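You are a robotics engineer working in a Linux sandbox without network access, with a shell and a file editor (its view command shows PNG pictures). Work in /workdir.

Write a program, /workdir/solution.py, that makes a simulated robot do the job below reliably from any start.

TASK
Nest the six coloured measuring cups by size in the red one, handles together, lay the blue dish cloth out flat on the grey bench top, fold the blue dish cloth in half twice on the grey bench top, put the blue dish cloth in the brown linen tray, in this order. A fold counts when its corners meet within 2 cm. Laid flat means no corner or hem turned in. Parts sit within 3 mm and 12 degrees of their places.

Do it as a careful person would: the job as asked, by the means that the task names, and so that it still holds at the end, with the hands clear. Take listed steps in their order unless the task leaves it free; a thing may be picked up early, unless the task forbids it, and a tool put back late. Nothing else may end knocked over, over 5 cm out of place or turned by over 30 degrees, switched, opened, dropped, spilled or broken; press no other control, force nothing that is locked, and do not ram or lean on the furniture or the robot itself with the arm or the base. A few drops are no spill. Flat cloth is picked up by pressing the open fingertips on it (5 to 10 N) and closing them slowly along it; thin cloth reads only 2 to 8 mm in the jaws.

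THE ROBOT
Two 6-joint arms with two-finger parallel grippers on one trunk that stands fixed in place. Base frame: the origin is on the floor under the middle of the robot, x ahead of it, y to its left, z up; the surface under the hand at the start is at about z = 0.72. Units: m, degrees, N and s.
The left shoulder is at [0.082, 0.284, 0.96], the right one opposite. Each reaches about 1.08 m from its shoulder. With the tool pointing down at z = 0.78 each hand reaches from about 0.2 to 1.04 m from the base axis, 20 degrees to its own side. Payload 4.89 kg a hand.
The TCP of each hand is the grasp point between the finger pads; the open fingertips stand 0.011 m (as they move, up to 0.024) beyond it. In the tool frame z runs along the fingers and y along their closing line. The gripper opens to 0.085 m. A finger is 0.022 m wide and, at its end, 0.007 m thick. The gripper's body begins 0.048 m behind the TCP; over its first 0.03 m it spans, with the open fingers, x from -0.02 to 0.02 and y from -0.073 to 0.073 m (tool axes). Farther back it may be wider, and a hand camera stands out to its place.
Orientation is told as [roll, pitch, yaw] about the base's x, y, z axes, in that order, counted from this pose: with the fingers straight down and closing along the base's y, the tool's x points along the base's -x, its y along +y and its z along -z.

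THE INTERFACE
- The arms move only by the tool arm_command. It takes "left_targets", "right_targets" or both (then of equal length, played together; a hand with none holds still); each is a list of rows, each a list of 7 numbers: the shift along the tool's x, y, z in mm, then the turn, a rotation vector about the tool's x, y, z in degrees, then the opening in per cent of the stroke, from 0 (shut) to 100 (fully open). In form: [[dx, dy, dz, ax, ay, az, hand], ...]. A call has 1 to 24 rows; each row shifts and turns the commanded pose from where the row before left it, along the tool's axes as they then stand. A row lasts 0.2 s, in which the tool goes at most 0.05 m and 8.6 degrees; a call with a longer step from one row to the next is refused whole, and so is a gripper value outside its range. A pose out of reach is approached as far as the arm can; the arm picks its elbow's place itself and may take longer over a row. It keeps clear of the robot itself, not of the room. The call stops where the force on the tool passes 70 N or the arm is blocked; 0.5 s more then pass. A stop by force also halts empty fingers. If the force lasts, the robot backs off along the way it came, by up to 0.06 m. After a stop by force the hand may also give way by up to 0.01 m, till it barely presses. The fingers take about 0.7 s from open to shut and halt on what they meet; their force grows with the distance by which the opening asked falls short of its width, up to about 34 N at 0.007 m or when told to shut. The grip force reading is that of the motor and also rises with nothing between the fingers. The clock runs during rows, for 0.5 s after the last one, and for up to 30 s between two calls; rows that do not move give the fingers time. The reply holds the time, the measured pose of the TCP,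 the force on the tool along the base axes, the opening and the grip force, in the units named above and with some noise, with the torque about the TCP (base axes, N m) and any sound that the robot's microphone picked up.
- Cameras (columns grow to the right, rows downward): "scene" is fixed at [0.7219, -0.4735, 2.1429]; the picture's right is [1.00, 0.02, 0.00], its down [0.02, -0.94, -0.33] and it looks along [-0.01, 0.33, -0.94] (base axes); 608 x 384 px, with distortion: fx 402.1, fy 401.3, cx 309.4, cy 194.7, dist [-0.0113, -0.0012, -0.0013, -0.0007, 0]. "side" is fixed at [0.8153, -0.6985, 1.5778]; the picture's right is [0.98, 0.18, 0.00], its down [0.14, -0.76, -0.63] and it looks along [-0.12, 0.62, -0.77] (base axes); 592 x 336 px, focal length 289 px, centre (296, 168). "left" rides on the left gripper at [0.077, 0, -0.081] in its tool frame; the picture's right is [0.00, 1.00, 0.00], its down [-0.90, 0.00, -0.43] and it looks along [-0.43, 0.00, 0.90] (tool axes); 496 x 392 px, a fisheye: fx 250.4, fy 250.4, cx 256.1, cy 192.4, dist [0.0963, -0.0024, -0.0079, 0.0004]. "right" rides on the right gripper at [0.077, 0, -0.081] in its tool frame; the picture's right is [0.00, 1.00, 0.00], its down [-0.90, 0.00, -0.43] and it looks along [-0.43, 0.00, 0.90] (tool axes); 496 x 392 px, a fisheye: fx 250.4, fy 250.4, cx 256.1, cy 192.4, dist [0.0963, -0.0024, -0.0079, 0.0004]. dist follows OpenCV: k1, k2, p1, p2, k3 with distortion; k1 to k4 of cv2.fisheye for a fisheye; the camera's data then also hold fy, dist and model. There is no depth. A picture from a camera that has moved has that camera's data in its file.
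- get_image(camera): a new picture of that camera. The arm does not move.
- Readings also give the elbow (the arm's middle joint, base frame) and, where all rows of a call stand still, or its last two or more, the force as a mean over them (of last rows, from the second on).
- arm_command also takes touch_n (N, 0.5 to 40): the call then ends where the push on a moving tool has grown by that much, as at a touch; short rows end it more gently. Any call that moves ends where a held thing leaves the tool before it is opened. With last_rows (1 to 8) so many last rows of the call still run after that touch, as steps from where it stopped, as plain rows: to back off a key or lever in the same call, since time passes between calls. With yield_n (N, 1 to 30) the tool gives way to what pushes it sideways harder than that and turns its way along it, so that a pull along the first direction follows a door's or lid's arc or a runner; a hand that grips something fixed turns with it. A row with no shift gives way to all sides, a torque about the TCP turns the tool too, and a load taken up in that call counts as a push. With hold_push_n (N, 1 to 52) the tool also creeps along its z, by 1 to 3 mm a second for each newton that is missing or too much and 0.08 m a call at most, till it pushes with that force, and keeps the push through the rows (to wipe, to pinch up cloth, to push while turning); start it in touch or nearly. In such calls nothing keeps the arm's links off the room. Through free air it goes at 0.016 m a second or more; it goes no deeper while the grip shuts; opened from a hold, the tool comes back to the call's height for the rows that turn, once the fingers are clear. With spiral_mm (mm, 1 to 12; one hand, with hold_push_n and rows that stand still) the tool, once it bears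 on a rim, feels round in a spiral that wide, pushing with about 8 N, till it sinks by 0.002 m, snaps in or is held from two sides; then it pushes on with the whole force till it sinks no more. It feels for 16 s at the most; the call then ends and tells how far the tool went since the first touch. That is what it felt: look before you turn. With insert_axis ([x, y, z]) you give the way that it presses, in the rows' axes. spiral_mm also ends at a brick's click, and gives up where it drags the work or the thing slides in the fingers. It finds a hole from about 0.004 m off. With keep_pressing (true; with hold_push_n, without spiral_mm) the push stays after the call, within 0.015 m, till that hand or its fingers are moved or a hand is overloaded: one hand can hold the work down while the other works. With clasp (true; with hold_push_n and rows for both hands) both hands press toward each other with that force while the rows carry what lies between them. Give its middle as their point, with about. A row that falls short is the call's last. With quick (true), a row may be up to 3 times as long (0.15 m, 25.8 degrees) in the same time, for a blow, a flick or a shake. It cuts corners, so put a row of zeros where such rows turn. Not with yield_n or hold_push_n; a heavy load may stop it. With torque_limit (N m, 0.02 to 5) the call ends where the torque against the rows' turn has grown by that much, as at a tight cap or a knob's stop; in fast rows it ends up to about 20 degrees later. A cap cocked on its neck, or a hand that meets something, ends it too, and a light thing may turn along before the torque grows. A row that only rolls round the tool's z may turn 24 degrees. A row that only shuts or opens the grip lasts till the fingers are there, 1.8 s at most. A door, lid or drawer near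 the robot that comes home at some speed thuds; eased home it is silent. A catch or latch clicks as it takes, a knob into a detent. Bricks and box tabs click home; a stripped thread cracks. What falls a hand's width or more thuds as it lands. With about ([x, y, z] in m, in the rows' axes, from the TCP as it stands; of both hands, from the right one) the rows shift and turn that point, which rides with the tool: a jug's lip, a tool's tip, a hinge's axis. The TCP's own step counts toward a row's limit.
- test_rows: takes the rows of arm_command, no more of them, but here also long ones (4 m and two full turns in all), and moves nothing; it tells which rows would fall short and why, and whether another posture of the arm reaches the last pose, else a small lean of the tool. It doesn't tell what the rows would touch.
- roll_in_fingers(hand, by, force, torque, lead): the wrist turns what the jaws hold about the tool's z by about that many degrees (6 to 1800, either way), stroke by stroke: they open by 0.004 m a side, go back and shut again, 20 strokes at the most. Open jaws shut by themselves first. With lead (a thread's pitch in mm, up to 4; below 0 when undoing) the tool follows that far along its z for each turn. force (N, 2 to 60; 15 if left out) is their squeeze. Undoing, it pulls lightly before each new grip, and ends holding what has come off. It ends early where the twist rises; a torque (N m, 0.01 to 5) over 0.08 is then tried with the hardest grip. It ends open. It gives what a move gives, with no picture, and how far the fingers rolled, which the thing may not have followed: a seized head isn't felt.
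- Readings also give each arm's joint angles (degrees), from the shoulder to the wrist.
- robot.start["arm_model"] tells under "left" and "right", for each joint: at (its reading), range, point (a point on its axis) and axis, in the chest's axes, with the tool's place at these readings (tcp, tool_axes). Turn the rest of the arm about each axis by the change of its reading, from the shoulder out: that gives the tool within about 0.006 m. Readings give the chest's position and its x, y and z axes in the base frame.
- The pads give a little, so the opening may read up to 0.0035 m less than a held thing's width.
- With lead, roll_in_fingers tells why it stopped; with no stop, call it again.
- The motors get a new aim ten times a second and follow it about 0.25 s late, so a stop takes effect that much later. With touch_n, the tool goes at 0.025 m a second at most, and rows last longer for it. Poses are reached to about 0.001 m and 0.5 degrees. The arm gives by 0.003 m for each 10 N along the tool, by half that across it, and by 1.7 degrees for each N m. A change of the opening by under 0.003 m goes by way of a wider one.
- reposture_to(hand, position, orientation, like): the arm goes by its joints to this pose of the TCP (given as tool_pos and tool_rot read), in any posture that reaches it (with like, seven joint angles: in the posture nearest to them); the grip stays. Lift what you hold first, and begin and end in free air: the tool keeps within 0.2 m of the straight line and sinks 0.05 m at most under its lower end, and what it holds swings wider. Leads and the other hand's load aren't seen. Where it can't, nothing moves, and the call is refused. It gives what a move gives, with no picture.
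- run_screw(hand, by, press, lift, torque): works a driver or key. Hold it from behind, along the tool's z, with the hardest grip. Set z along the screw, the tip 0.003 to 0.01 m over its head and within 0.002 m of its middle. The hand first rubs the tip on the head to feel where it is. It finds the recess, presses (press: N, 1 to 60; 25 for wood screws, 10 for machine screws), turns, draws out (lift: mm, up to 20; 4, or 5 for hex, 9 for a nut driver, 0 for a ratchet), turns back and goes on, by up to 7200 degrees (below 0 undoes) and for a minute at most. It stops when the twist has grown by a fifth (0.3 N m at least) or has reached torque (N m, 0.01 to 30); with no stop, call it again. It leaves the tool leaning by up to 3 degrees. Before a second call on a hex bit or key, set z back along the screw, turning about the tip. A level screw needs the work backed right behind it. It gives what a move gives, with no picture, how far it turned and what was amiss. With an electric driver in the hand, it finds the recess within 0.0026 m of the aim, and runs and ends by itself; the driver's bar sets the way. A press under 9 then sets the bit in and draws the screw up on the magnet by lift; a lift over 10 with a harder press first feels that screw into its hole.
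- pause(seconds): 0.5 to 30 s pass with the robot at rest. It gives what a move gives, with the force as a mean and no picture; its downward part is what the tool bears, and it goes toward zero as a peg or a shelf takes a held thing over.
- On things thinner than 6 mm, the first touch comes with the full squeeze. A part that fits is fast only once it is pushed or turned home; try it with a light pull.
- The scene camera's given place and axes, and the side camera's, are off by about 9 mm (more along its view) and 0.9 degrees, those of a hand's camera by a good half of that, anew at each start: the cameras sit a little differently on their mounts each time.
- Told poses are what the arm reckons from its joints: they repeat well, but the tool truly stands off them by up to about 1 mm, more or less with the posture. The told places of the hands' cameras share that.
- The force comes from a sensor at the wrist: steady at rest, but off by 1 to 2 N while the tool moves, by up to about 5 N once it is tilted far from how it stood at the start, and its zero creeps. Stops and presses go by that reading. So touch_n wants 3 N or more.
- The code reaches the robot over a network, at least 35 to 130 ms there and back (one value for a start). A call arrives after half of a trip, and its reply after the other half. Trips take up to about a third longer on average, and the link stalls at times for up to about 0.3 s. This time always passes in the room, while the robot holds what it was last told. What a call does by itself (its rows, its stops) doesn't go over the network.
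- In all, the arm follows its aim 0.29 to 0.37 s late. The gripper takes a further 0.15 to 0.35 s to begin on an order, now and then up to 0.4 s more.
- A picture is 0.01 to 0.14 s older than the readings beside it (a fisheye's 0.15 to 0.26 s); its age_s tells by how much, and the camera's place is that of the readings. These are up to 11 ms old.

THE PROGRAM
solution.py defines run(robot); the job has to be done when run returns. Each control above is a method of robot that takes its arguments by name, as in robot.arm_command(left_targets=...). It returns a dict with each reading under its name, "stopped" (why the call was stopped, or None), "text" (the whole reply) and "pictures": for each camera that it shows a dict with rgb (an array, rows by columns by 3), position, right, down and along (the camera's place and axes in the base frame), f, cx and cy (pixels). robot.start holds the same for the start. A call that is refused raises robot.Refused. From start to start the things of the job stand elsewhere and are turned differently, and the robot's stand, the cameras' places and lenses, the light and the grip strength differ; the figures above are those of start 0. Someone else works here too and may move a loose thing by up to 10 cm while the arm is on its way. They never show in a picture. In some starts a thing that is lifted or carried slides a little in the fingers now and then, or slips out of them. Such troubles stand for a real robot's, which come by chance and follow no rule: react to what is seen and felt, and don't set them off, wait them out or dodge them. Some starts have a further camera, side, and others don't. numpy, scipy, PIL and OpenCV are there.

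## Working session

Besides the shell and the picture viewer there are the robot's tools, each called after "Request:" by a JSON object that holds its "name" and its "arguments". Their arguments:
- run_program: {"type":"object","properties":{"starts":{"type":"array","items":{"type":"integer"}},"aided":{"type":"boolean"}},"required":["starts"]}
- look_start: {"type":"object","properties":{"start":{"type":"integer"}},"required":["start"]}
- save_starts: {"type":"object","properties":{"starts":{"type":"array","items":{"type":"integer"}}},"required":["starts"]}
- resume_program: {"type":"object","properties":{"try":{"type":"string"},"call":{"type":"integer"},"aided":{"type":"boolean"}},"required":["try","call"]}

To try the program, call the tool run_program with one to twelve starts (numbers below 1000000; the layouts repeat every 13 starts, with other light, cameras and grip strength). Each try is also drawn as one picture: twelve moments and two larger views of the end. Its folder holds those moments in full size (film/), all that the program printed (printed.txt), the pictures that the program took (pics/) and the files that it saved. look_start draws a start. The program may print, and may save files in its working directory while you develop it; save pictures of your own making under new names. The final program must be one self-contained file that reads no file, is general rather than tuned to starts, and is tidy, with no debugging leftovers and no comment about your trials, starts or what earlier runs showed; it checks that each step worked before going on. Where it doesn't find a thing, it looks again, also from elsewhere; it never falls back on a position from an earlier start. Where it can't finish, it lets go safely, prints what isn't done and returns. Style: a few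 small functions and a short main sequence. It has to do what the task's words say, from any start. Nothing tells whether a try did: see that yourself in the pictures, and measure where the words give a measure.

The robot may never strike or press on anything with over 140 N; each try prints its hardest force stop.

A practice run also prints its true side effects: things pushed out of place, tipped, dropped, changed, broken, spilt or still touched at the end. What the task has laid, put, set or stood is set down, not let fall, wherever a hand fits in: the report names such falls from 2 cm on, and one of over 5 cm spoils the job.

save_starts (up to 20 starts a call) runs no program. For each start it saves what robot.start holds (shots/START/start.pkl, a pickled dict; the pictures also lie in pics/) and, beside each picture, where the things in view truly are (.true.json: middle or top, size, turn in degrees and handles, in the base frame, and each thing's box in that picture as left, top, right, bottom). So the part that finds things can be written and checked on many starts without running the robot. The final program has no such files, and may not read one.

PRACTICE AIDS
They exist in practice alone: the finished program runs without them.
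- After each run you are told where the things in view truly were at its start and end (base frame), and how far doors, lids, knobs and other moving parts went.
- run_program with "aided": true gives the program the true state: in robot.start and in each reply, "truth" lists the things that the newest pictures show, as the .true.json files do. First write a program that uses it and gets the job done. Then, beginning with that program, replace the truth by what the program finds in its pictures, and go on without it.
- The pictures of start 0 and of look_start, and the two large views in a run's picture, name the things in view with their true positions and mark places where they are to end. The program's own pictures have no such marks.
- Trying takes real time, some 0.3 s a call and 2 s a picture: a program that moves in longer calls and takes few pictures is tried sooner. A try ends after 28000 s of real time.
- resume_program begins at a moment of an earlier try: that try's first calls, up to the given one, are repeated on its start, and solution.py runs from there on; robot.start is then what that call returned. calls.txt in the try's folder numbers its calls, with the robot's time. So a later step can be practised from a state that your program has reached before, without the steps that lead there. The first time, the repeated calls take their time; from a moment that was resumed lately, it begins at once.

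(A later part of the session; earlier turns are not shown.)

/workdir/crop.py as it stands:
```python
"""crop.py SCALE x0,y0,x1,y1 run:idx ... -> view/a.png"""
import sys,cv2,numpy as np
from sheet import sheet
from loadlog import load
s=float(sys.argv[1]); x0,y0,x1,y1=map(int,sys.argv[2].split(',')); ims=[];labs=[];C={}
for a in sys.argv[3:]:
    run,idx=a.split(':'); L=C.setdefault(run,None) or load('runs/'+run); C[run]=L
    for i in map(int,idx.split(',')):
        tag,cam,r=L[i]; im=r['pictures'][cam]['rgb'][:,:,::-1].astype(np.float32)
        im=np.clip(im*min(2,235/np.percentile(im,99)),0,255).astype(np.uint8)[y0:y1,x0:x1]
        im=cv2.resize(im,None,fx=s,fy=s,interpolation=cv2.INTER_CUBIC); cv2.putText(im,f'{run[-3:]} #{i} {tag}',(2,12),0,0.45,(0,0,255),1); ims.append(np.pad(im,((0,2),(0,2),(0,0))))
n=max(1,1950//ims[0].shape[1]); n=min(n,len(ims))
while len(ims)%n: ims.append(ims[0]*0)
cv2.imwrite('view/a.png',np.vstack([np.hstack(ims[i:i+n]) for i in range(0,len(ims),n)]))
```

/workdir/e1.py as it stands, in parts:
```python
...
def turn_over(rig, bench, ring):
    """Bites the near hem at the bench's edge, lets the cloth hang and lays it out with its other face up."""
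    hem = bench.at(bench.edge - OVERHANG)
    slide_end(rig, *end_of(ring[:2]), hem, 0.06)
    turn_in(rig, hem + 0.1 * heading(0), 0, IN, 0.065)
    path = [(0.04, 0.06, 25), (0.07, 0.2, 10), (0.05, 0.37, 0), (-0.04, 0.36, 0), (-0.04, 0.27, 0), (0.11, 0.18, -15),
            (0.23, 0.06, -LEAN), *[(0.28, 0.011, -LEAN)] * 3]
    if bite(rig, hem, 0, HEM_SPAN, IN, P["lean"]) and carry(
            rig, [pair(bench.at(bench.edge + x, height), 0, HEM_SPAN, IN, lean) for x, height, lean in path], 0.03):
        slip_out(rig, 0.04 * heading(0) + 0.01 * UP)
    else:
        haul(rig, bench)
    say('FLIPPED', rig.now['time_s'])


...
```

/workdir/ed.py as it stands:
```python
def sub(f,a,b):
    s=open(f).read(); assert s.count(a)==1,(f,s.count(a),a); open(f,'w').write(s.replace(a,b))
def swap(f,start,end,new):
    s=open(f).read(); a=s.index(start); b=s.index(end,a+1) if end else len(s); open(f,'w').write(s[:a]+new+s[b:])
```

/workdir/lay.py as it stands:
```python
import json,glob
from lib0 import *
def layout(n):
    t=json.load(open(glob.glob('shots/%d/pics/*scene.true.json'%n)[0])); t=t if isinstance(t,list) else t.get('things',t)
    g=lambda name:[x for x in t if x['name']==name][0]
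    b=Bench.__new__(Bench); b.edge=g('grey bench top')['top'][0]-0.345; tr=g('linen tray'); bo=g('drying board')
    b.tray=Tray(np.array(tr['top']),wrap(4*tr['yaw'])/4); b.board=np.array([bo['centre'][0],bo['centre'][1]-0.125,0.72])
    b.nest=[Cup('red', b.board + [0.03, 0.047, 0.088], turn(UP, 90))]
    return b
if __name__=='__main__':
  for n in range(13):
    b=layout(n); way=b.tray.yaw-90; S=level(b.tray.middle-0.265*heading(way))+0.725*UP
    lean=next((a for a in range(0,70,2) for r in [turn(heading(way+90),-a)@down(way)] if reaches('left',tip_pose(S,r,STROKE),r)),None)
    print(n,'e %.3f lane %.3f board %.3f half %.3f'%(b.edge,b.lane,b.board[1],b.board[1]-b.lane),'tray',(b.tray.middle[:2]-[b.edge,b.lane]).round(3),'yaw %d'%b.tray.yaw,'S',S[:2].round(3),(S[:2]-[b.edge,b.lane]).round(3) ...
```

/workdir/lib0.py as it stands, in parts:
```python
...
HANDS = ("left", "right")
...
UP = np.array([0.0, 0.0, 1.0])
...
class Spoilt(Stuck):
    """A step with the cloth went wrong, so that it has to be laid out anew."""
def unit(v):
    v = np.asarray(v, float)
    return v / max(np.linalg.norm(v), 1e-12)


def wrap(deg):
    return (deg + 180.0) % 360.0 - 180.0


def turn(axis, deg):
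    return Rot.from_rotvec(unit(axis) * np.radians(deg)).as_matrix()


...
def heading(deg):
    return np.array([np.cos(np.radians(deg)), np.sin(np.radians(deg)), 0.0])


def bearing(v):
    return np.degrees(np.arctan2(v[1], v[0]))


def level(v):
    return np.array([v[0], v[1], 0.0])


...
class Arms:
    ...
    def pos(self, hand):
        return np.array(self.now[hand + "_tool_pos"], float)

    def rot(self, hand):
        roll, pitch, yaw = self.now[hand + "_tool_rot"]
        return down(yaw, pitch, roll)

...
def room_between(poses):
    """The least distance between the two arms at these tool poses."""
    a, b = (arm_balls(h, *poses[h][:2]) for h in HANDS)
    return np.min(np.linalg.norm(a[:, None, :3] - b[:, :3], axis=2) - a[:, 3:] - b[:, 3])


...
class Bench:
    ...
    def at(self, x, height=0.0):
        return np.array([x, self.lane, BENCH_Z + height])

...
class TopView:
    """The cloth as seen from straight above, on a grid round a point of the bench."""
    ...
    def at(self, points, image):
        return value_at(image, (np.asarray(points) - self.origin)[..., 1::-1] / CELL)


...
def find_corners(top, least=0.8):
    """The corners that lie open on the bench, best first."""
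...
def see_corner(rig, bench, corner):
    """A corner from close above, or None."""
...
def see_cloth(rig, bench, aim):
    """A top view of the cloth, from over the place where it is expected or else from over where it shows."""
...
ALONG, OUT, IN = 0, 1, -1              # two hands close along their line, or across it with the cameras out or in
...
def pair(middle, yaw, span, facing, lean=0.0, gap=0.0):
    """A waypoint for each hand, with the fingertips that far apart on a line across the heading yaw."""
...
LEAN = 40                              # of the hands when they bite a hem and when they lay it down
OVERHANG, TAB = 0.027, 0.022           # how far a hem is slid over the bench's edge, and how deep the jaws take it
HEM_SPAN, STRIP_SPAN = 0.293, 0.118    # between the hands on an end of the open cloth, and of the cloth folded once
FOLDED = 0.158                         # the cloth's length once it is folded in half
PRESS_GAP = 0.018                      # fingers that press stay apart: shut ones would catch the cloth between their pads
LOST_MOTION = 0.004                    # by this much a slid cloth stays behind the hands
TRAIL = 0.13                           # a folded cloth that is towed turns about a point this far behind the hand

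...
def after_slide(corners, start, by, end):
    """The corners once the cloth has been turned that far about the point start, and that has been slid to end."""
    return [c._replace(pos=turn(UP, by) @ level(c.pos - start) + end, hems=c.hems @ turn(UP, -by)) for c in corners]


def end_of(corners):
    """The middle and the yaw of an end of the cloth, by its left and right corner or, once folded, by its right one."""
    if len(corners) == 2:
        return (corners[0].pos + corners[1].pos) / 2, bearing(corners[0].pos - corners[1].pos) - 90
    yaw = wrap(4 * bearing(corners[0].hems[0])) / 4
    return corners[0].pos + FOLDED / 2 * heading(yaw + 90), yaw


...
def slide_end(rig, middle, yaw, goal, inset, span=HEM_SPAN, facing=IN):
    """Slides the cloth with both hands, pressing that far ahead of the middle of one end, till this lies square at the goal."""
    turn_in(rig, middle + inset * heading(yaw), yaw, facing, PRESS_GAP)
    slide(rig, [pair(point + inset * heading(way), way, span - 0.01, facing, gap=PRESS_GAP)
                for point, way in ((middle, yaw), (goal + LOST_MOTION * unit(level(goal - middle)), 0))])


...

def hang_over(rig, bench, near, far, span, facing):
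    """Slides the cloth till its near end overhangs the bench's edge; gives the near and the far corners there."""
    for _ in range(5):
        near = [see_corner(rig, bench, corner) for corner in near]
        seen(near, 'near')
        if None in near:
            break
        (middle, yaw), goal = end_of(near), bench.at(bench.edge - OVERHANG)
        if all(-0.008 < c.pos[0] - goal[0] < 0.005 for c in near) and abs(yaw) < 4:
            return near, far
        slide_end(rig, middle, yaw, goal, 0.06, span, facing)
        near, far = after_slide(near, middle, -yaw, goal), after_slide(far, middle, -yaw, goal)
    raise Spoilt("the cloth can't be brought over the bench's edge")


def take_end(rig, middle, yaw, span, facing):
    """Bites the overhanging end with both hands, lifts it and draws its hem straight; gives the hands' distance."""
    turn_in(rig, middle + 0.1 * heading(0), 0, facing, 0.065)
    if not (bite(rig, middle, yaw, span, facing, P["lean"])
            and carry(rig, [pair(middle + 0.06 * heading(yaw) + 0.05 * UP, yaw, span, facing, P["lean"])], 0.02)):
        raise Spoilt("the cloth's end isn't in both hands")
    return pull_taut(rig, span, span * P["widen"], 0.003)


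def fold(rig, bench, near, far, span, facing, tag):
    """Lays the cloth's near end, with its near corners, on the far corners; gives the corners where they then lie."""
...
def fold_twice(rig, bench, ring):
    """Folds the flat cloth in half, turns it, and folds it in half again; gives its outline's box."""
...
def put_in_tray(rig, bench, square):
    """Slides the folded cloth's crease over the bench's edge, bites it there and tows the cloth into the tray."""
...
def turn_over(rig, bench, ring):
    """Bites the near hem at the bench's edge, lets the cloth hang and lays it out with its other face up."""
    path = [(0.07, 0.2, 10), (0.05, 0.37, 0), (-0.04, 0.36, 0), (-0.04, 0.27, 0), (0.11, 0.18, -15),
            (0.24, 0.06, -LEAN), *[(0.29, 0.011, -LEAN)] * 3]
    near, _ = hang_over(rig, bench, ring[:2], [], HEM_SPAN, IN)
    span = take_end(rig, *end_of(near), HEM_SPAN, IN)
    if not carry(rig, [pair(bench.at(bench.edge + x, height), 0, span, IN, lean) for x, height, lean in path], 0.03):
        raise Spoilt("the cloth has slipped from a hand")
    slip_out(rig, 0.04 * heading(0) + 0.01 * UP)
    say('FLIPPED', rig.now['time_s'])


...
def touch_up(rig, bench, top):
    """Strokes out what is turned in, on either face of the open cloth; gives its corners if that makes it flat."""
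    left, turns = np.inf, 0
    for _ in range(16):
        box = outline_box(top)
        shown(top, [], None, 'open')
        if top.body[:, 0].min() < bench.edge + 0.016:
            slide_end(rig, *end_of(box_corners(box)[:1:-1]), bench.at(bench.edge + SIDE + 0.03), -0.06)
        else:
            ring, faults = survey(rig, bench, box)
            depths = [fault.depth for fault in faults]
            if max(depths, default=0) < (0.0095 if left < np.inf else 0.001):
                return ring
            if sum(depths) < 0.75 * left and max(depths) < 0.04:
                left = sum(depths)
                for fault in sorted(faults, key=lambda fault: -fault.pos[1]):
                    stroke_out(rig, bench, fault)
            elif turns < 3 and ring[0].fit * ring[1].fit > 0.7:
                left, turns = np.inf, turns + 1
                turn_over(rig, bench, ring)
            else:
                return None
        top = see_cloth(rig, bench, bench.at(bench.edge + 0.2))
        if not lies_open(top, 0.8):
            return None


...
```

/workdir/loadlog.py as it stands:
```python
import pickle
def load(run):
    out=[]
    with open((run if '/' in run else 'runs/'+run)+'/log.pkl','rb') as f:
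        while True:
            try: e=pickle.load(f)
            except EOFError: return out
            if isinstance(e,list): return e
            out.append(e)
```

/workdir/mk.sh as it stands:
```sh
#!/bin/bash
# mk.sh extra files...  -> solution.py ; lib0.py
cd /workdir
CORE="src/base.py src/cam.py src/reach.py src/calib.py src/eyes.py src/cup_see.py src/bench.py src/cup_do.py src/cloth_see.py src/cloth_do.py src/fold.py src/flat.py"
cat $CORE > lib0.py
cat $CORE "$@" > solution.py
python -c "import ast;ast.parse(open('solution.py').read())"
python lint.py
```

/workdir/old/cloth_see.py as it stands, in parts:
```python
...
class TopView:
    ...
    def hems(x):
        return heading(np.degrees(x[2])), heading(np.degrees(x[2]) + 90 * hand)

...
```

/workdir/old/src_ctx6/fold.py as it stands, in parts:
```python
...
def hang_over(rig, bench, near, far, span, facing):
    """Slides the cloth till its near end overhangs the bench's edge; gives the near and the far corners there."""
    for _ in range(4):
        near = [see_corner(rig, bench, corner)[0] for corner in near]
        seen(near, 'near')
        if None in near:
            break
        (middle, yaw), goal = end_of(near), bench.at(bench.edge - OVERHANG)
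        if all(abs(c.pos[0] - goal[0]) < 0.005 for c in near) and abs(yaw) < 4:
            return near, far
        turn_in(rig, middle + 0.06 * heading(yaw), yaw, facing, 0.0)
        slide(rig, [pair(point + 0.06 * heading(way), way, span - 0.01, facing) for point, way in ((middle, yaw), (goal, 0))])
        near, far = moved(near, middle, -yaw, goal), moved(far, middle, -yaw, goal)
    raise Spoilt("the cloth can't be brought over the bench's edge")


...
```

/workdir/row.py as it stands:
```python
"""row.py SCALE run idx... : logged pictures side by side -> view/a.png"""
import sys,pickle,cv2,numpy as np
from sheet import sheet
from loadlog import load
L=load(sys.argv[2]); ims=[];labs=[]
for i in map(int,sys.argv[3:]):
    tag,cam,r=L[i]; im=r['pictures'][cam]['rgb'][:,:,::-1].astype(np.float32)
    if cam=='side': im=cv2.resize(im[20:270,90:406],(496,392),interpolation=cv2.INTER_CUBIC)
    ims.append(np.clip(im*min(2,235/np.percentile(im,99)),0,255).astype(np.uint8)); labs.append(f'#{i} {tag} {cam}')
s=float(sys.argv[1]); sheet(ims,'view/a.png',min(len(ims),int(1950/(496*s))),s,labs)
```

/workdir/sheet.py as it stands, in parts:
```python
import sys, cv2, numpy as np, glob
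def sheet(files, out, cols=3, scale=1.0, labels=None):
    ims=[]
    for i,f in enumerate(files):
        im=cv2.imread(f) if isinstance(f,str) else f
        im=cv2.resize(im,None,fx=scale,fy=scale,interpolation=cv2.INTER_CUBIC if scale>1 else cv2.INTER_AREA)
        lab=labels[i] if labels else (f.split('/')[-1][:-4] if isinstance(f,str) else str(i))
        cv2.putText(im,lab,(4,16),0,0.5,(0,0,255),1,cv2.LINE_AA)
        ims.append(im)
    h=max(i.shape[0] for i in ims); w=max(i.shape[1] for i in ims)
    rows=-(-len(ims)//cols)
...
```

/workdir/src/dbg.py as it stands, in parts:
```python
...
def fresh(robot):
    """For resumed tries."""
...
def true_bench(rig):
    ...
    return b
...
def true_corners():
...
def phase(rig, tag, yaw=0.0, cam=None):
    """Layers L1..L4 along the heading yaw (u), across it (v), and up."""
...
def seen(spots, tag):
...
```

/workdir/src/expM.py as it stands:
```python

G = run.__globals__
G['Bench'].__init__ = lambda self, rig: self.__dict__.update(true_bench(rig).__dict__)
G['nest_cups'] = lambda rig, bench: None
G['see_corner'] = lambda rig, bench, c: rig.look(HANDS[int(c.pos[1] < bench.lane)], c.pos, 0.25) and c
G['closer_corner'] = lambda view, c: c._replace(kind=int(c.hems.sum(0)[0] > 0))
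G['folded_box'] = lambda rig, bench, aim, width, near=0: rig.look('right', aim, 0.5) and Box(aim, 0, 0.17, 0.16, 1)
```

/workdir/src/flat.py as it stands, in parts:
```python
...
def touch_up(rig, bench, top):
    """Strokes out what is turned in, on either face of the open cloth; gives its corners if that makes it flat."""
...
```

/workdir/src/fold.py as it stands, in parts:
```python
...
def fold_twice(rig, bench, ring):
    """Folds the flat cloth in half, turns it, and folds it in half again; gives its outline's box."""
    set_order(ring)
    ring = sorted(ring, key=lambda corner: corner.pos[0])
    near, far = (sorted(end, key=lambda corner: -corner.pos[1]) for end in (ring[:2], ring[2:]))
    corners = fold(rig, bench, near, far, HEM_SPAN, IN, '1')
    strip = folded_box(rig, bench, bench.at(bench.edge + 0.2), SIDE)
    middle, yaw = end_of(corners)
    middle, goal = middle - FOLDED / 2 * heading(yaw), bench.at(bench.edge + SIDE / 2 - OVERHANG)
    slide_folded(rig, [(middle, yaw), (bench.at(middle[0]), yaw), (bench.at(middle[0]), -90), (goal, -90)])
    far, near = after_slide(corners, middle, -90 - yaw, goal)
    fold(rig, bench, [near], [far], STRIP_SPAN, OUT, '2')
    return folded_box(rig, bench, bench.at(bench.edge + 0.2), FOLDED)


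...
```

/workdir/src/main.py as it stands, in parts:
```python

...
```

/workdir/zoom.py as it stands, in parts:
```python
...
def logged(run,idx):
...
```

```bash
cd /workdir && cat > t18.py <<'E'
import sys,glob,re,numpy as np
from loadlog import load
from lay import layout
for d in sorted(glob.glob('runs/046_start*'))+['runs/048_start208']:
    txt=open(d+'/out.txt').read(); L=None; out=[]
    for m in re.finditer(r'CN #(\d+) near (.*)',txt):
        if m[2].count('yaw')<2: continue
        L=L or load(d); i=int(m[1])
        c=next(t for e in L[i::-1] for t in e[2].get('truth',[]) if t['name']=='blue dish cloth'); oc=np.array(c['own_corners'])
        b=next(t for e in L for t in e[2].get('truth',[]) if t['name']=='grey bench top'); e=b['top'][0]-0.345
        o=np.argsort(oc[:,0]); n=oc[o[:2]]; f=oc[o[2:]]; n=n[np.argsort(-n[:,1])]; f=f[np.argsort(-f[:,1])]
        out.append(' '.join('%d/%d/z%d'%((e-n[k,0])*1000,(e+0.334-f[k,0])*1000,n[k,2]*1000-721) for k in (0,1)))
    print(d[-3:],' | '.join(out))
E
python t18.py; python crop.py 1.0 60,0,440,260 048_start208:13,14,15,16,17
```

```text
200 
201 -124/-121/z0 -122/-122/z0 | 21/22/z-5 24/23/z-10
202 -92/-87/z0 -90/-87/z0 | 25/28/z-6 28/28/z-5
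203 -43/-41/z0 -41/-34/z0 | 29/27/z-7 25/32/z-7 | -39/-39/z0 -41/-40/z0 | 28/25/z-4 25/26/z-7
204 
205 -23/-24/z0 -28/-29/z1 | 21/25/z-11 21/22/z-7 | 23/31/z-18 24/26/z-10 | 20/37/z-29 26/29/z-12
206 -12/-11/z0 -30/-14/z9 | 26/25/z-9 24/33/z7
207 -33/-28/z13 -18/-21/z0 | 21/23/z12 23/23/z-9 | -83/-80/z12 -54/-48/z0 | 19/22/z14 20/29/z-14 | 19/24/z14 22/34/z-18
208 
209 -48/-45/z0 -46/-45/z0 | 24/26/z-10 23/24/z-9 | 25/30/z-17 24/25/z-10 | 18/35/z-30 24/28/z-13 | -78/-78/z0 -79/-79/z0 | 24/25/z-11 21/21/z-9 | 24/28/z-16 22/25/z-13 | 22/34/z-27 23/29/z-17 | -95/-96/z0 -85/-87/z0 | 23/24/z-9 22/25/z-13 | 24/26/z-12 23/28/z-15
210 -44/-41/z2 -45/-41/z0 | 29/26/z1 24/29/z-8
211 -16/-8/z0 -20/-18/z0 | 24/26/z0 25/26/z-7
208 -41/-39/z11 -36/-39/z0 | 28/27/z4 25/26/z-12 | 27/29/z3 17/38/z-33
```

View /workdir/view/a.png

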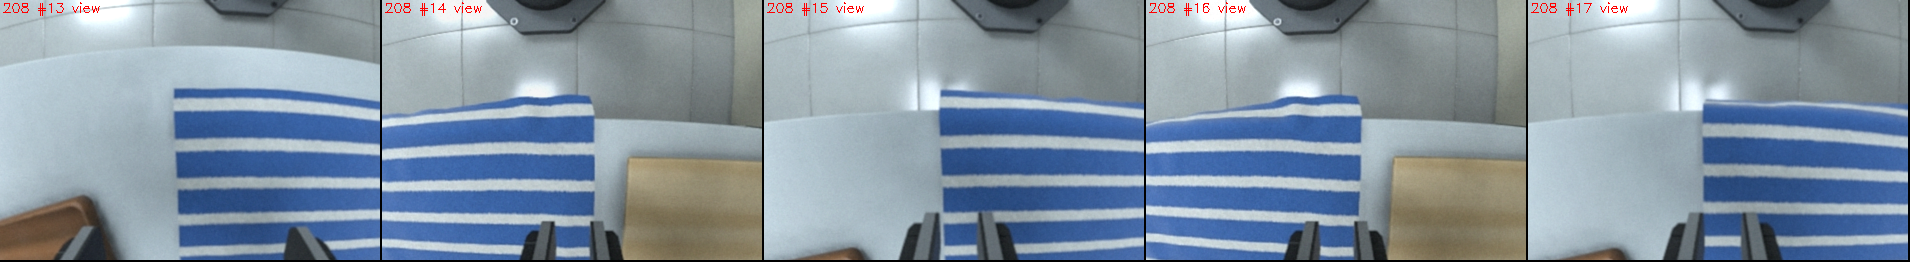

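```bash
cd /workdir
python - <<'E'
from ed import *
sub('src/fold.py','''LOST_MOTION = 0.004                    # by this much a slid cloth stays behind the hands
''','')
sub('src/fold.py','''(goal + LOST_MOTION * unit(level(goal - middle)), 0))])''','''(goal, 0))])''')
sub('src/fold.py','OVERHANG, TAB = 0.027, 0.022','OVERHANG, TAB = 0.026, 0.022')
sub('src/fold.py','HEM_SPAN, STRIP_SPAN = 0.293, 0.118','HEM_SPAN, STRIP_SPAN = 0.265, 0.108')
sub('src/fold.py','corners[0].pos + FOLDED / 2 * heading(yaw + 90), yaw','corners[0].pos + (STRIP_SPAN / 2 + 0.03) * heading(yaw + 90), yaw')
sub('src/fold.py','way, span - 0.01, facing, gap=PRESS_GAP)','way, span, facing, gap=PRESS_GAP)')
swap('src/fold.py','def hang_over(','def take_end(','''def hang_over(rig, bench, near, far, span, facing):
    """Slides the cloth till its near end overhangs the bench's edge; gives the near and the far corners there.

    An overhanging corner droops, so it is placed by the far corner and by the length of the side between them.
    """
    lengths, goal = [np.linalg.norm(a.pos - b.pos) for a, b in zip(near, far)], bench.at(bench.edge - OVERHANG)
    for _ in range(4):
        middle, yaw = end_of(near)
        if abs(middle[0] - goal[0]) > 0.002 or abs(yaw) > 1:
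            slide_end(rig, middle, yaw, goal, 0.06, span, facing)
            near, far = after_slide(near, middle, -yaw, goal), after_slide(far, middle, -yaw, goal)
        far = [see_corner(rig, bench, corner) for corner in far]
        if None in far:
            break
        ways = [bearing(end.pos - (see_corner(rig, bench, corner) or corner).pos) for corner, end in zip(near, far)]
        turns = [wrap(4 * (way - bearing(corner.hems[0]))) / 4 for corner, way in zip(near, ways)]
        near = [corner._replace(pos=end.pos - length * heading(way), hems=corner.hems @ turn(UP, -by))
                for corner, end, length, way, by in zip(near, far, lengths, ways, turns)]
        seen(near, 'near')
        if all(abs(corner.pos[0] - goal[0]) < 0.0045 for corner in near) and abs(end_of(near)[1]) < 2.5:
            return near, far
    raise Spoilt("the cloth can't be brought over the bench's edge")


''')
sub('src/flat.py','hang_over(rig, bench, ring[:2], [], HEM_SPAN, IN)','hang_over(rig, bench, ring[:2], ring[:1:-1], HEM_SPAN, IN)')
sub('src/flat.py','elif turns < 3 and ring[0].fit * ring[1].fit > 0.7:','elif turns < 3 and ring[0].fit * ring[1].fit > 0.7:')
E
./mk.sh src/main.py src/dbg.py src/expM.py; python - <<'E'
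from lib0 import *
for e in (0.394,0.544):
  for span in (0.118,0.108,0.10):
    print(e,span,[round(room_between(pair(np.array([e+x,-0.04,0.72+z]),0,span,OUT,lean,gap)),4) for x,z,lean,gap in ((0,0,30,0.08),(0.1,0.16,0,0),(0.3,0.01,-40,0.04),(0.05,0,0,0.018))])
E
```

```text
unused ['within_roll', 'WHITE_HEM', 'CORNER_GAP']
0.394 0.118 [np.float64(0.095), np.float64(0.1013), np.float64(0.1004), np.float64(0.1014)]
0.394 0.108 [np.float64(0.0897), np.float64(0.0966), np.float64(0.0956), np.float64(0.0967)]
0.394 0.1 [np.float64(0.0822), np.float64(0.0893), np.float64(0.0883), np.float64(0.0894)]
0.544 0.118 [np.float64(0.095), np.float64(0.1013), np.float64(0.1009), np.float64(0.1014)]
0.544 0.108 [np.float64(0.0897), np.float64(0.0966), np.float64(0.0957), np.float64(0.0967)]
0.544 0.1 [np.float64(0.0822), np.float64(0.0893), np.float64(0.0884), np.float64(0.0894)]
```

```bash
cd /workdir && python - <<'E'
from ed import *
sub('src/flat.py','''    near, _ = hang_over(rig, bench, ring[:2], ring[:1:-1], HEM_SPAN, IN)
    span = take_end(rig, *end_of(near), HEM_SPAN, IN)
''','''    hem = bench.at(bench.edge - OVERHANG)
    slide_end(rig, *end_of(ring[:2]), hem, 0.06)
    span = take_end(rig, hem, 0, HEM_SPAN, IN)
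''')
E
cat > src/expK.py <<'E'

_carry = carry
def carry(rig, points, step, hands=HANDS):
    if len(hands) == 2: return _carry(rig, points, step, hands)
    for k in range(0, len(points), 3):
        if not _carry(rig, points[k:k + 3] + points[k:k + 3][-1:], step, hands): return False
        r = rig.rot('right'); oc = true_corners()
        phase(rig, 't%d z%d' % (k, 1000 * (rig.pos('right') + 0.024 * r[:, 2])[2] - 720), bearing(r[:, 2]), 'right')
    return True
def run(robot):
    rig = fresh(robot); bench = true_bench(rig)
    top = see_cloth(rig, bench, bench.at(bench.edge + 0.2))
    ring = touch_up(rig, bench, top)
    if ring: put_in_tray(rig, bench, fold_twice(rig, bench, ring))
E
./mk.sh src/main.py src/dbg.py src/expM.py;  python mock.py 8 flat 2>&1 | tail -3; ./mk.sh src/dbg.py src/expK.py
```

```text
unused ['within_roll', 'WHITE_HEM', 'CORNER_GAP']
calls 62 time 192
unused ['within_roll', 'nest_cups', 'WHITE_HEM', 'CORNER_GAP', 'lay_flat', 'STEPS', 'do_job']
```

Request:
{"name": "resume_program", "arguments": {"try": "046_start208", "call": 184, "aided": true}}

```text
start 208: the program crashed; ended at 526 s after 73 calls; force stops 0; side effects: none; picture: runs/049_start208/film.png
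truly, at the start (base frame, m): orange nesting cup middle [0.797, 0.457, 0.748], turned 177.0 degrees; yellow nesting cup middle [0.599, 0.431, 0.758], turned -48.0 degrees; green nesting cup middle [0.904, 0.325, 0.76], turned 19.0 degrees; blue nesting cup middle [0.723, 0.336, 0.76], turned -90.0 degrees; purple nesting cup middle [0.671, 0.255, 0.76], turned 90.0 degrees; blue dish cloth middle [0.705, -0.099, 0.743], its own corners [[0.649, -0.088, 0.721], [0.642, -0.199, 0.721], [0.696, -0.16, 0.721], [0.766, 0.028, 0.721]], 22% lying open; grey bench top top [0.889, -0.04, 0.72], turned -90.0 degrees; linen tray top [0.818, -0.374, 0.725], turned -75.0 degrees; brown linen tray middle [0.818, -0.374, 0.735], turned -75.0 degrees; drying board middle [0.744, 0.295, 0.726], turned -90.0 degrees; red nesting cup middle [0.775, 0.245, 0.76], turned 90.0 degrees
truly, at the end (base frame, m): orange nesting cup middle [0.775, 0.247, 0.764], turned 90.0 degrees; yellow nesting cup middle [0.775, 0.25, 0.768], turned 91.0 degrees; green nesting cup middle [0.776, 0.252, 0.772], turned 90.0 degrees; blue nesting cup middle [0.775, 0.253, 0.776], turned 91.0 degrees; purple nesting cup middle [0.775, 0.257, 0.78], turned 90.0 degrees; blue dish cloth middle [0.689, -0.032, 0.723], its own corners [[0.526, -0.119, 0.72], [0.526, -0.113, 0.713], [0.858, -0.1, 0.721], [0.856, -0.106, 0.721]], 49% lying open; grey bench top top [0.889, -0.04, 0.72], turned -90.0 degrees; linen tray top [0.818, -0.374, 0.725], turned -75.0 degrees; brown linen tray middle [0.818, -0.374, 0.735], turned -75.0 degrees; drying board middle [0.744, 0.295, 0.726], turned -90.0 degrees; red nesting cup middle [0.775, 0.245, 0.76], turned 90.0 degrees
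Traceback (most recent call last):
  File "solution.py", line 1911, in run
    if ring: put_in_tray(rig, bench, fold_twice(rig, bench, ring))
                                     ~~~~~~~~~~^^^^^^^^^^^^^^^^^^
  File "solution.py", line 1586, in fold_twice
    fold(rig, bench, [near], [far], STRIP_SPAN, OUT, '2')
    ~~~~^^^^^^^^^^^^^^^^^^^^^^^^^^^^^^^^^^^^^^^^^^^^^^^^^
  File "solution.py", line 1539, in fold
    near, far = hang_over(rig, bench, near, far, span, facing)
                ~~~~~~~~~^^^^^^^^^^^^^^^^^^^^^^^^^^^^^^^^^^^^^
  File "solution.py", line 1525, in hang_over
    raise Spoilt("the cloth can't be brought over the bench's edge")
<run_path>.Spoilt: the cloth can't be brought over the bench's edge
```

```bash
cd /workdir; grep -v '^SEE\|^BOX' runs/049_start208/out.txt | cut -c1-150; tail -1 runs/049_start208/calls.txt
```

```text
CLOSE #3 401.2 [325, 337, 330, 325] 0.734 [336, 336, 334, 334, 335] [332, 331, 332, 334, 336] b17:17 b2:0 w1:0 w0:0 1
stroke left [0.59, 0.125] -45 0.0546 0.0552 410.2
CLOSE #8 427.4 [332, 337, 330, 332] 0.731 [336, 335, 334, 334, 334] [331, 331, 331, 333, 334] b7:6 b2:0 w0:0 w1:0 0
FLAT [332, 337, 330, 332] 0.731 err [[-5, 3], [-1, 0], [0, -1], [-1, 1]]
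CN #15 near [0.52  0.136] yaw 0.2 fit 0.99 err [[-3, 3]] [ 0.516 -0.197] yaw 0.3 fit 0.99 err [[-5, 0]]
TAB #16 shut  L1 s  26 off   1 side  25 z  37 | L4 s  27 off   2 side  26 z  38 | [2.1, 2.1]
taut 0.2782 stopped in row 4 (left hand): the force on the tool changed by as much as was asked; the commanded pose now lies on the row's line, as far
PH #17 bit1   -285   -3  70 | -290   -1  74 | 299 [2.1, 2.1] 0.795 469.8
CN #19 far [0.835 0.133] yaw -1.8 fit 0.99 err [[0, -1]] [ 0.833 -0.195] yaw 2.5 fit 0.99 err [[-1, 2]]
PH #20 laid1   -14    1  33 |  -14    0  35 | 37 [2.1, 2.1] 0.756 479.1
CN #22 laid [0.841 0.133] yaw -3.8 fit 0.99 err [[7, 0], [1, 0]] [ 0.841 -0.196] yaw 7.7 fit 0.95 err [[0, 0], [8, 2]]
PH #22 fold1     6    0   0 |    8    2   1 | 8 [40.7, 40.0] 0.737 492.0
257 526.2 s get_image
```

```bash
cd /workdir && grep '^BOX' runs/049_start208/out.txt | cut -c1-200; python row.py 0.75 runs/049_start208 21 22 23 24 25; python - <<'E'
from lib0 import *
from zoom import logged
for i in (24,25):
    v,r=logged('runs/049_start208',i)
    top=TopView(v,np.array([0.858,-0.105,0.722]),0.12)
    print([(s.pos.round(3).tolist(),round(s.fit,2),s.kind,s.hems.sum(0).round(1).tolist()) for s in find_corners(top,0.5)])
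E
```

```text
BOX box [0.758, -0.029] yaw 0.0 depth 0.162 width 0.338 filled 0.95 [[0.841, -0.196, 0.722], [0.833, -0.198, 0.721], [0.834, 0.133, 0.721], [0.84, 0.133, 0.721]]
[([0.855, -0.107, 0.722], np.float64(0.99), 0, [-1.0, 1.0, 0.0])]
[([0.855, -0.107, 0.722], np.float64(0.99), 0, [-1.0, 1.0, 0.0])]
```

View /workdir/view/a.png

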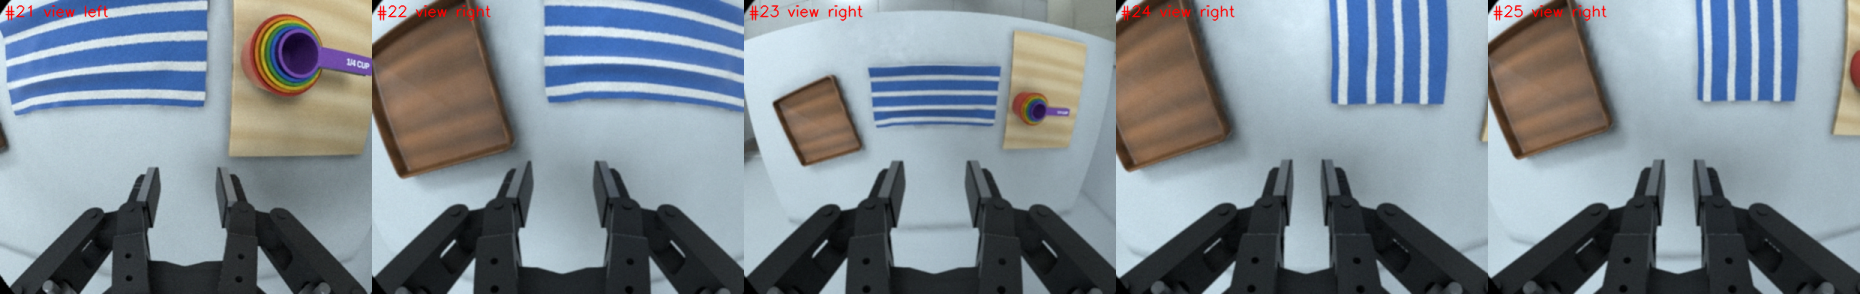

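```bash
cd /workdir && python - <<'E'
from ed import *
swap('src/fold.py','def hang_over(','def take_end(','''def hang_over(rig, bench, near, far, span, facing):
    """Slides the cloth till its near end overhangs the bench's edge; gives the near and the far corners there.

    An overhanging corner droops, so it is placed by the far corner and by the length of the side between them.
    """
    lengths, goal = [np.linalg.norm(a.pos - b.pos) for a, b in zip(near, far)], bench.at(bench.edge - OVERHANG)
    for _ in range(5):
        if near[0].pos[0] < bench.edge:
            far = [see_corner(rig, bench, corner) for corner in far]
            if None in far:
                break
            sides = [unit(level(end.pos - (see_corner(rig, bench, corner) or corner).pos)) for corner, end in zip(near, far)]
            near = [corner._replace(pos=end.pos - length * side, hems=np.array([side, np.sign(lateral) * np.cross(UP, side)]))
                    for corner, end, length, side in zip(near, far, lengths, sides) for lateral in [corner.hems[:, 1].sum()]]
            seen(near, 'near')
        middle, yaw = end_of(near)
        if all(abs(corner.pos[0] - goal[0]) < 0.0045 for corner in near) and abs(yaw) < 2.5:
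            return near, far
        slide_end(rig, middle, yaw, goal, 0.06, span, facing)
        near, far = after_slide(near, middle, -yaw, goal), after_slide(far, middle, -yaw, goal)
    raise Spoilt("the cloth can't be brought over the bench's edge")


''')
sub('src/fold.py','OVERHANG, TAB = 0.026, 0.022','OVERHANG, TAB = 0.026, 0.025')
sub('src/fold.py','(bench.at(middle[0]), -90), (goal, -90)])','(bench.at(middle[0]), -95), (goal, -95)])')
E
./mk.sh src/main.py src/dbg.py src/expM.py;  python mock.py 8 flat 2>&1 | tail -3; ./mk.sh src/dbg.py src/expK.py
```

```text
unused ['within_roll', 'WHITE_HEM', 'CORNER_GAP']
calls 58 time 181
unused ['within_roll', 'nest_cups', 'WHITE_HEM', 'CORNER_GAP', 'lay_flat', 'STEPS', 'do_job']
```

Request:
{"name": "resume_program", "arguments": {"try": "046_start208", "call": 184, "aided": true}}

```text
start 208: the program crashed; ended at 637 s after 134 calls; force stops 0; side effects: none; picture: runs/050_start208/film.png
truly, at the start (base frame, m): orange nesting cup middle [0.797, 0.457, 0.748], turned 177.0 degrees; yellow nesting cup middle [0.599, 0.431, 0.758], turned -48.0 degrees; green nesting cup middle [0.904, 0.325, 0.76], turned 19.0 degrees; blue nesting cup middle [0.723, 0.336, 0.76], turned -90.0 degrees; purple nesting cup middle [0.671, 0.255, 0.76], turned 90.0 degrees; blue dish cloth middle [0.705, -0.099, 0.743], its own corners [[0.649, -0.088, 0.721], [0.642, -0.199, 0.721], [0.696, -0.16, 0.721], [0.766, 0.028, 0.721]], 22% lying open; grey bench top top [0.889, -0.04, 0.72], turned -90.0 degrees; linen tray top [0.818, -0.374, 0.725], turned -75.0 degrees; brown linen tray middle [0.818, -0.374, 0.735], turned -75.0 degrees; drying board middle [0.744, 0.295, 0.726], turned -90.0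 degrees; red nesting cup middle [0.775, 0.245, 0.76], turned 90.0 degrees
truly, at the end (base frame, m): orange nesting cup middle [0.775, 0.247, 0.764], turned 90.0 degrees; yellow nesting cup middle [0.775, 0.25, 0.768], turned 91.0 degrees; green nesting cup middle [0.776, 0.252, 0.772], turned 90.0 degrees; blue nesting cup middle [0.775, 0.253, 0.776], turned 91.0 degrees; purple nesting cup middle [0.775, 0.257, 0.78], turned 90.0 degrees; blue dish cloth middle [0.814, -0.365, 0.731], its own corners [[0.865, -0.267, 0.73], [0.872, -0.285, 0.738], [0.862, -0.259, 0.726], [0.867, -0.264, 0.727]], 26% lying open; grey bench top top [0.889, -0.04, 0.72], turned -90.0 degrees; linen tray top [0.818, -0.374, 0.725], turned -75.0 degrees; drying board middle [0.744, 0.295, 0.726], turned -90.0 degrees; red nesting cup middle [0.775, 0.245, 0.76], turned 90.0 degrees; brown linen tray middle [0.818, -0.374, 0.735], turned -75.0 degrees
truly, parts that move: door lever turns from 0 (shut) to 40 (open) degrees: -0 at the start, -0 to -0 on the way, -0 at the end
Traceback (most recent call last):
  File "solution.py", line 1910, in run
    if ring: put_in_tray(rig, bench, fold_twice(rig, bench, ring))
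             ~~~~~~~~~~~^^^^^^^^^^^^^^^^^^^^^^^^^^^^^^^^^^^^^^^^^^
  File "solution.py", line 1627, in put_in_tray
    square = folded_box(rig, bench, bench.tray.middle, FOLDED, way)
  File "solution.py", line 1570, in folded_box
    raise Spoilt("the folded cloth is out of shape")
<run_path>.Spoilt: the folded cloth is out of shape
```

```bash
cd /workdir; grep -v '^SEE\|^BOX' runs/050_start208/out.txt | cut -c1-130 | tail -n +5; tail -1 runs/050_start208/calls.txt
```

```text
CN #15 near [0.52  0.136] yaw -0.0 fit 0.99 err [[-5, 4]] [ 0.517 -0.199] yaw 0.2 fit 0.99 err [[-4, 0]]
TAB #16 shut  L1 s  25 off   3 side  26 z  37 | L4 s  23 off   1 side  31 z  35 | [2.1, 2.1]
taut 0.2765 stopped in row 4 (left hand): the force on the tool changed by as much as was asked; the commanded pose now lies on th
PH #17 bit1   -284   -4  70 | -297   -1  65 | 304 [2.1, 2.1] 0.793 470.9
CN #19 far [0.836 0.132] yaw -1.9 fit 0.99 err [[1, -1]] [ 0.834 -0.195] yaw 2.6 fit 0.99 err [[-1, 2]]
PH #20 laid1   -16    0  31 |  -15   -3  31 | 34 [2.1, 1.6] 0.754 480.1
CN #22 laid [0.836 0.134] yaw -1.2 fit 0.99 err [[1, 1], [-1, 1]] [ 0.836 -0.2  ] yaw 1.6 fit 0.99 err [[-1, 0], [1, -2]]
PH #22 fold1     2    0   1 |    2   -2   2 | 3 [39.6, 40.0] 0.734 493.0
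CN #25 near [ 0.516 -0.097] yaw -4.0 fit 0.99 err [[-4, 0], [-10, -3]]
CN #27 near [ 0.517 -0.114] yaw -0.4 fit 0.99 err [[-5, -1], [-11, -3]]
TAB #28 shut  L3 s  20 off   1 side  19 z  29 | L4 s  24 off   2 side  20 z  33 | [2.3, 2.3]
taut 0.1078 stopped in row 2 (left hand): the force on the tool changed by as much as was asked; the commanded pose now lies on th
PH #29 bit2    140   -3   2 |  142   -1   1 | -140    3  66 | -141    1  71 | 292 [2.3, 2.3] 0.791 550.9
CN #30 far [ 0.84  -0.115] yaw -1.8 fit 0.97 err [[-1, -2], [1, 0]]
PH #31 laid2     9   -3   2 |   11   -1   1 |  -11    3  29 |   -9    1  31 | 36 [2.3, 2.3] 0.752 559.6
CN #32 laid [ 0.841 -0.109] yaw 0.4 fit 0.90 err [[0, 3], [9, 3], [0, 5], [2, 6]]
PH #32 fold2     1   -2   2 |    3   -1   1 |   -6    1  11 |    3    1   4 | 14 [40.7, 40.0] 0.739 568.9
PH #34 staged    1   -2   2 |    3   -1   1 |   -7    1  10 |    3    1   4 | 14 [40.7, 84.9] 0.733 585.3
TAB #35 shut  [7.1]
PH #36 taken     3   -3   2 |    4   -1   1 |   -9    3  12 |    4    1   4 | 17 [40.7, 7.1] 0.758 599.6
PH #37 t0 z10    2   -3   2 |    4   -1   1 |  -10    3  12 |    4    1   4 | 18 [40.7, 7.1] 0.757 602.5
PH #38 t3 z9     2   -3   2 |    3   -1   1 |  -10    3  12 |    4    0   4 | 17 [40.7, 7.1] 0.757 605.4
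PH #39 t6 z9     2   -2   2 |    4   -1   1 |  -10    2  12 |    4    1   4 | 18 [40.7, 6.9] 0.757 608.0
PH #40 t9 z11   -2   -2   1 |   15   -1  -8 | 17 [40.7, 6.9] 0.758 610.9
PH #41 t12 z10    3   -2   2 |    4    0   1 |  -12    1  12 |    5    1   4 | 20 [40.7, 6.9] 0.757 613.2
PH #42 t15 z28    4   -1   2 |    6    0   1 |  -14    1  13 |    4    1   5 | 23 [40.7, 6.9] 0.775 615.5
PH #43 t18 z57    4   -2   2 |    5    0   1 |  -14    1  11 |    5    1   4 | 21 [40.7, 6.9] 0.804 617.8
PH #44 t21 z70    3   -2   2 |    5    0   1 |  -13    1   7 |    4    1   4 | 19 [40.7, 6.9] 0.817 620.1
PH #45 t24 z70    4   -2   2 |    6    0   1 |  -14    1   7 |    4    1   4 | 20 [40.7, 6.9] 0.818 622.4
PH #46 t27 z50    1   -1  12 |    6    1   4 |  -11    0  42 |    5    1  20 | 42 [40.7, 6.9] 0.798 625.1
PH #47 t30 z16    5   -1   7 |   11    1   6 |  -18    0  18 |    2    0  10 | 31 [40.7, 7.1] 0.763 627.6
PH #48 t33 z16    5   -1   7 |   10    1   6 |  -17    0  18 |    2    0  10 | 30 [40.7, 7.1] 0.763 628.9
PH #49 towed     5   -1   7 |   10    1   6 |  -17   -1  18 |    2    0  10 | 30 [40.7, 7.1] 0.763 628.9
318 637.2 s get_image
```

```bash
cd /workdir && grep '^BOX' runs/050_start208/out.txt | cut -c1-90; python crop.py 1.25 90,0,400,300 050_start208:28,31,32,35,36,40,42,45,46,47,49,50
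```

```text
BOX box [0.754, -0.03] yaw 0.0 depth 0.166 width 0.336 filled 0.97 [[0.837, -0.2, 0.723], 
BOX box [0.76, -0.024] yaw -1.1 depth 0.167 width 0.147 filled 0.95 [[0.841, -0.112, 0.724
BOX box [0.595, 0.02] yaw 0.0 depth 0.152 width 0.151 filled 0.92 [[0.67, -0.062, 0.724], 
BOX box [0.807, -0.362] yaw -76.4 depth 0.172 width 0.164 filled 0.81 [[0.865, -0.267, 0.7
```

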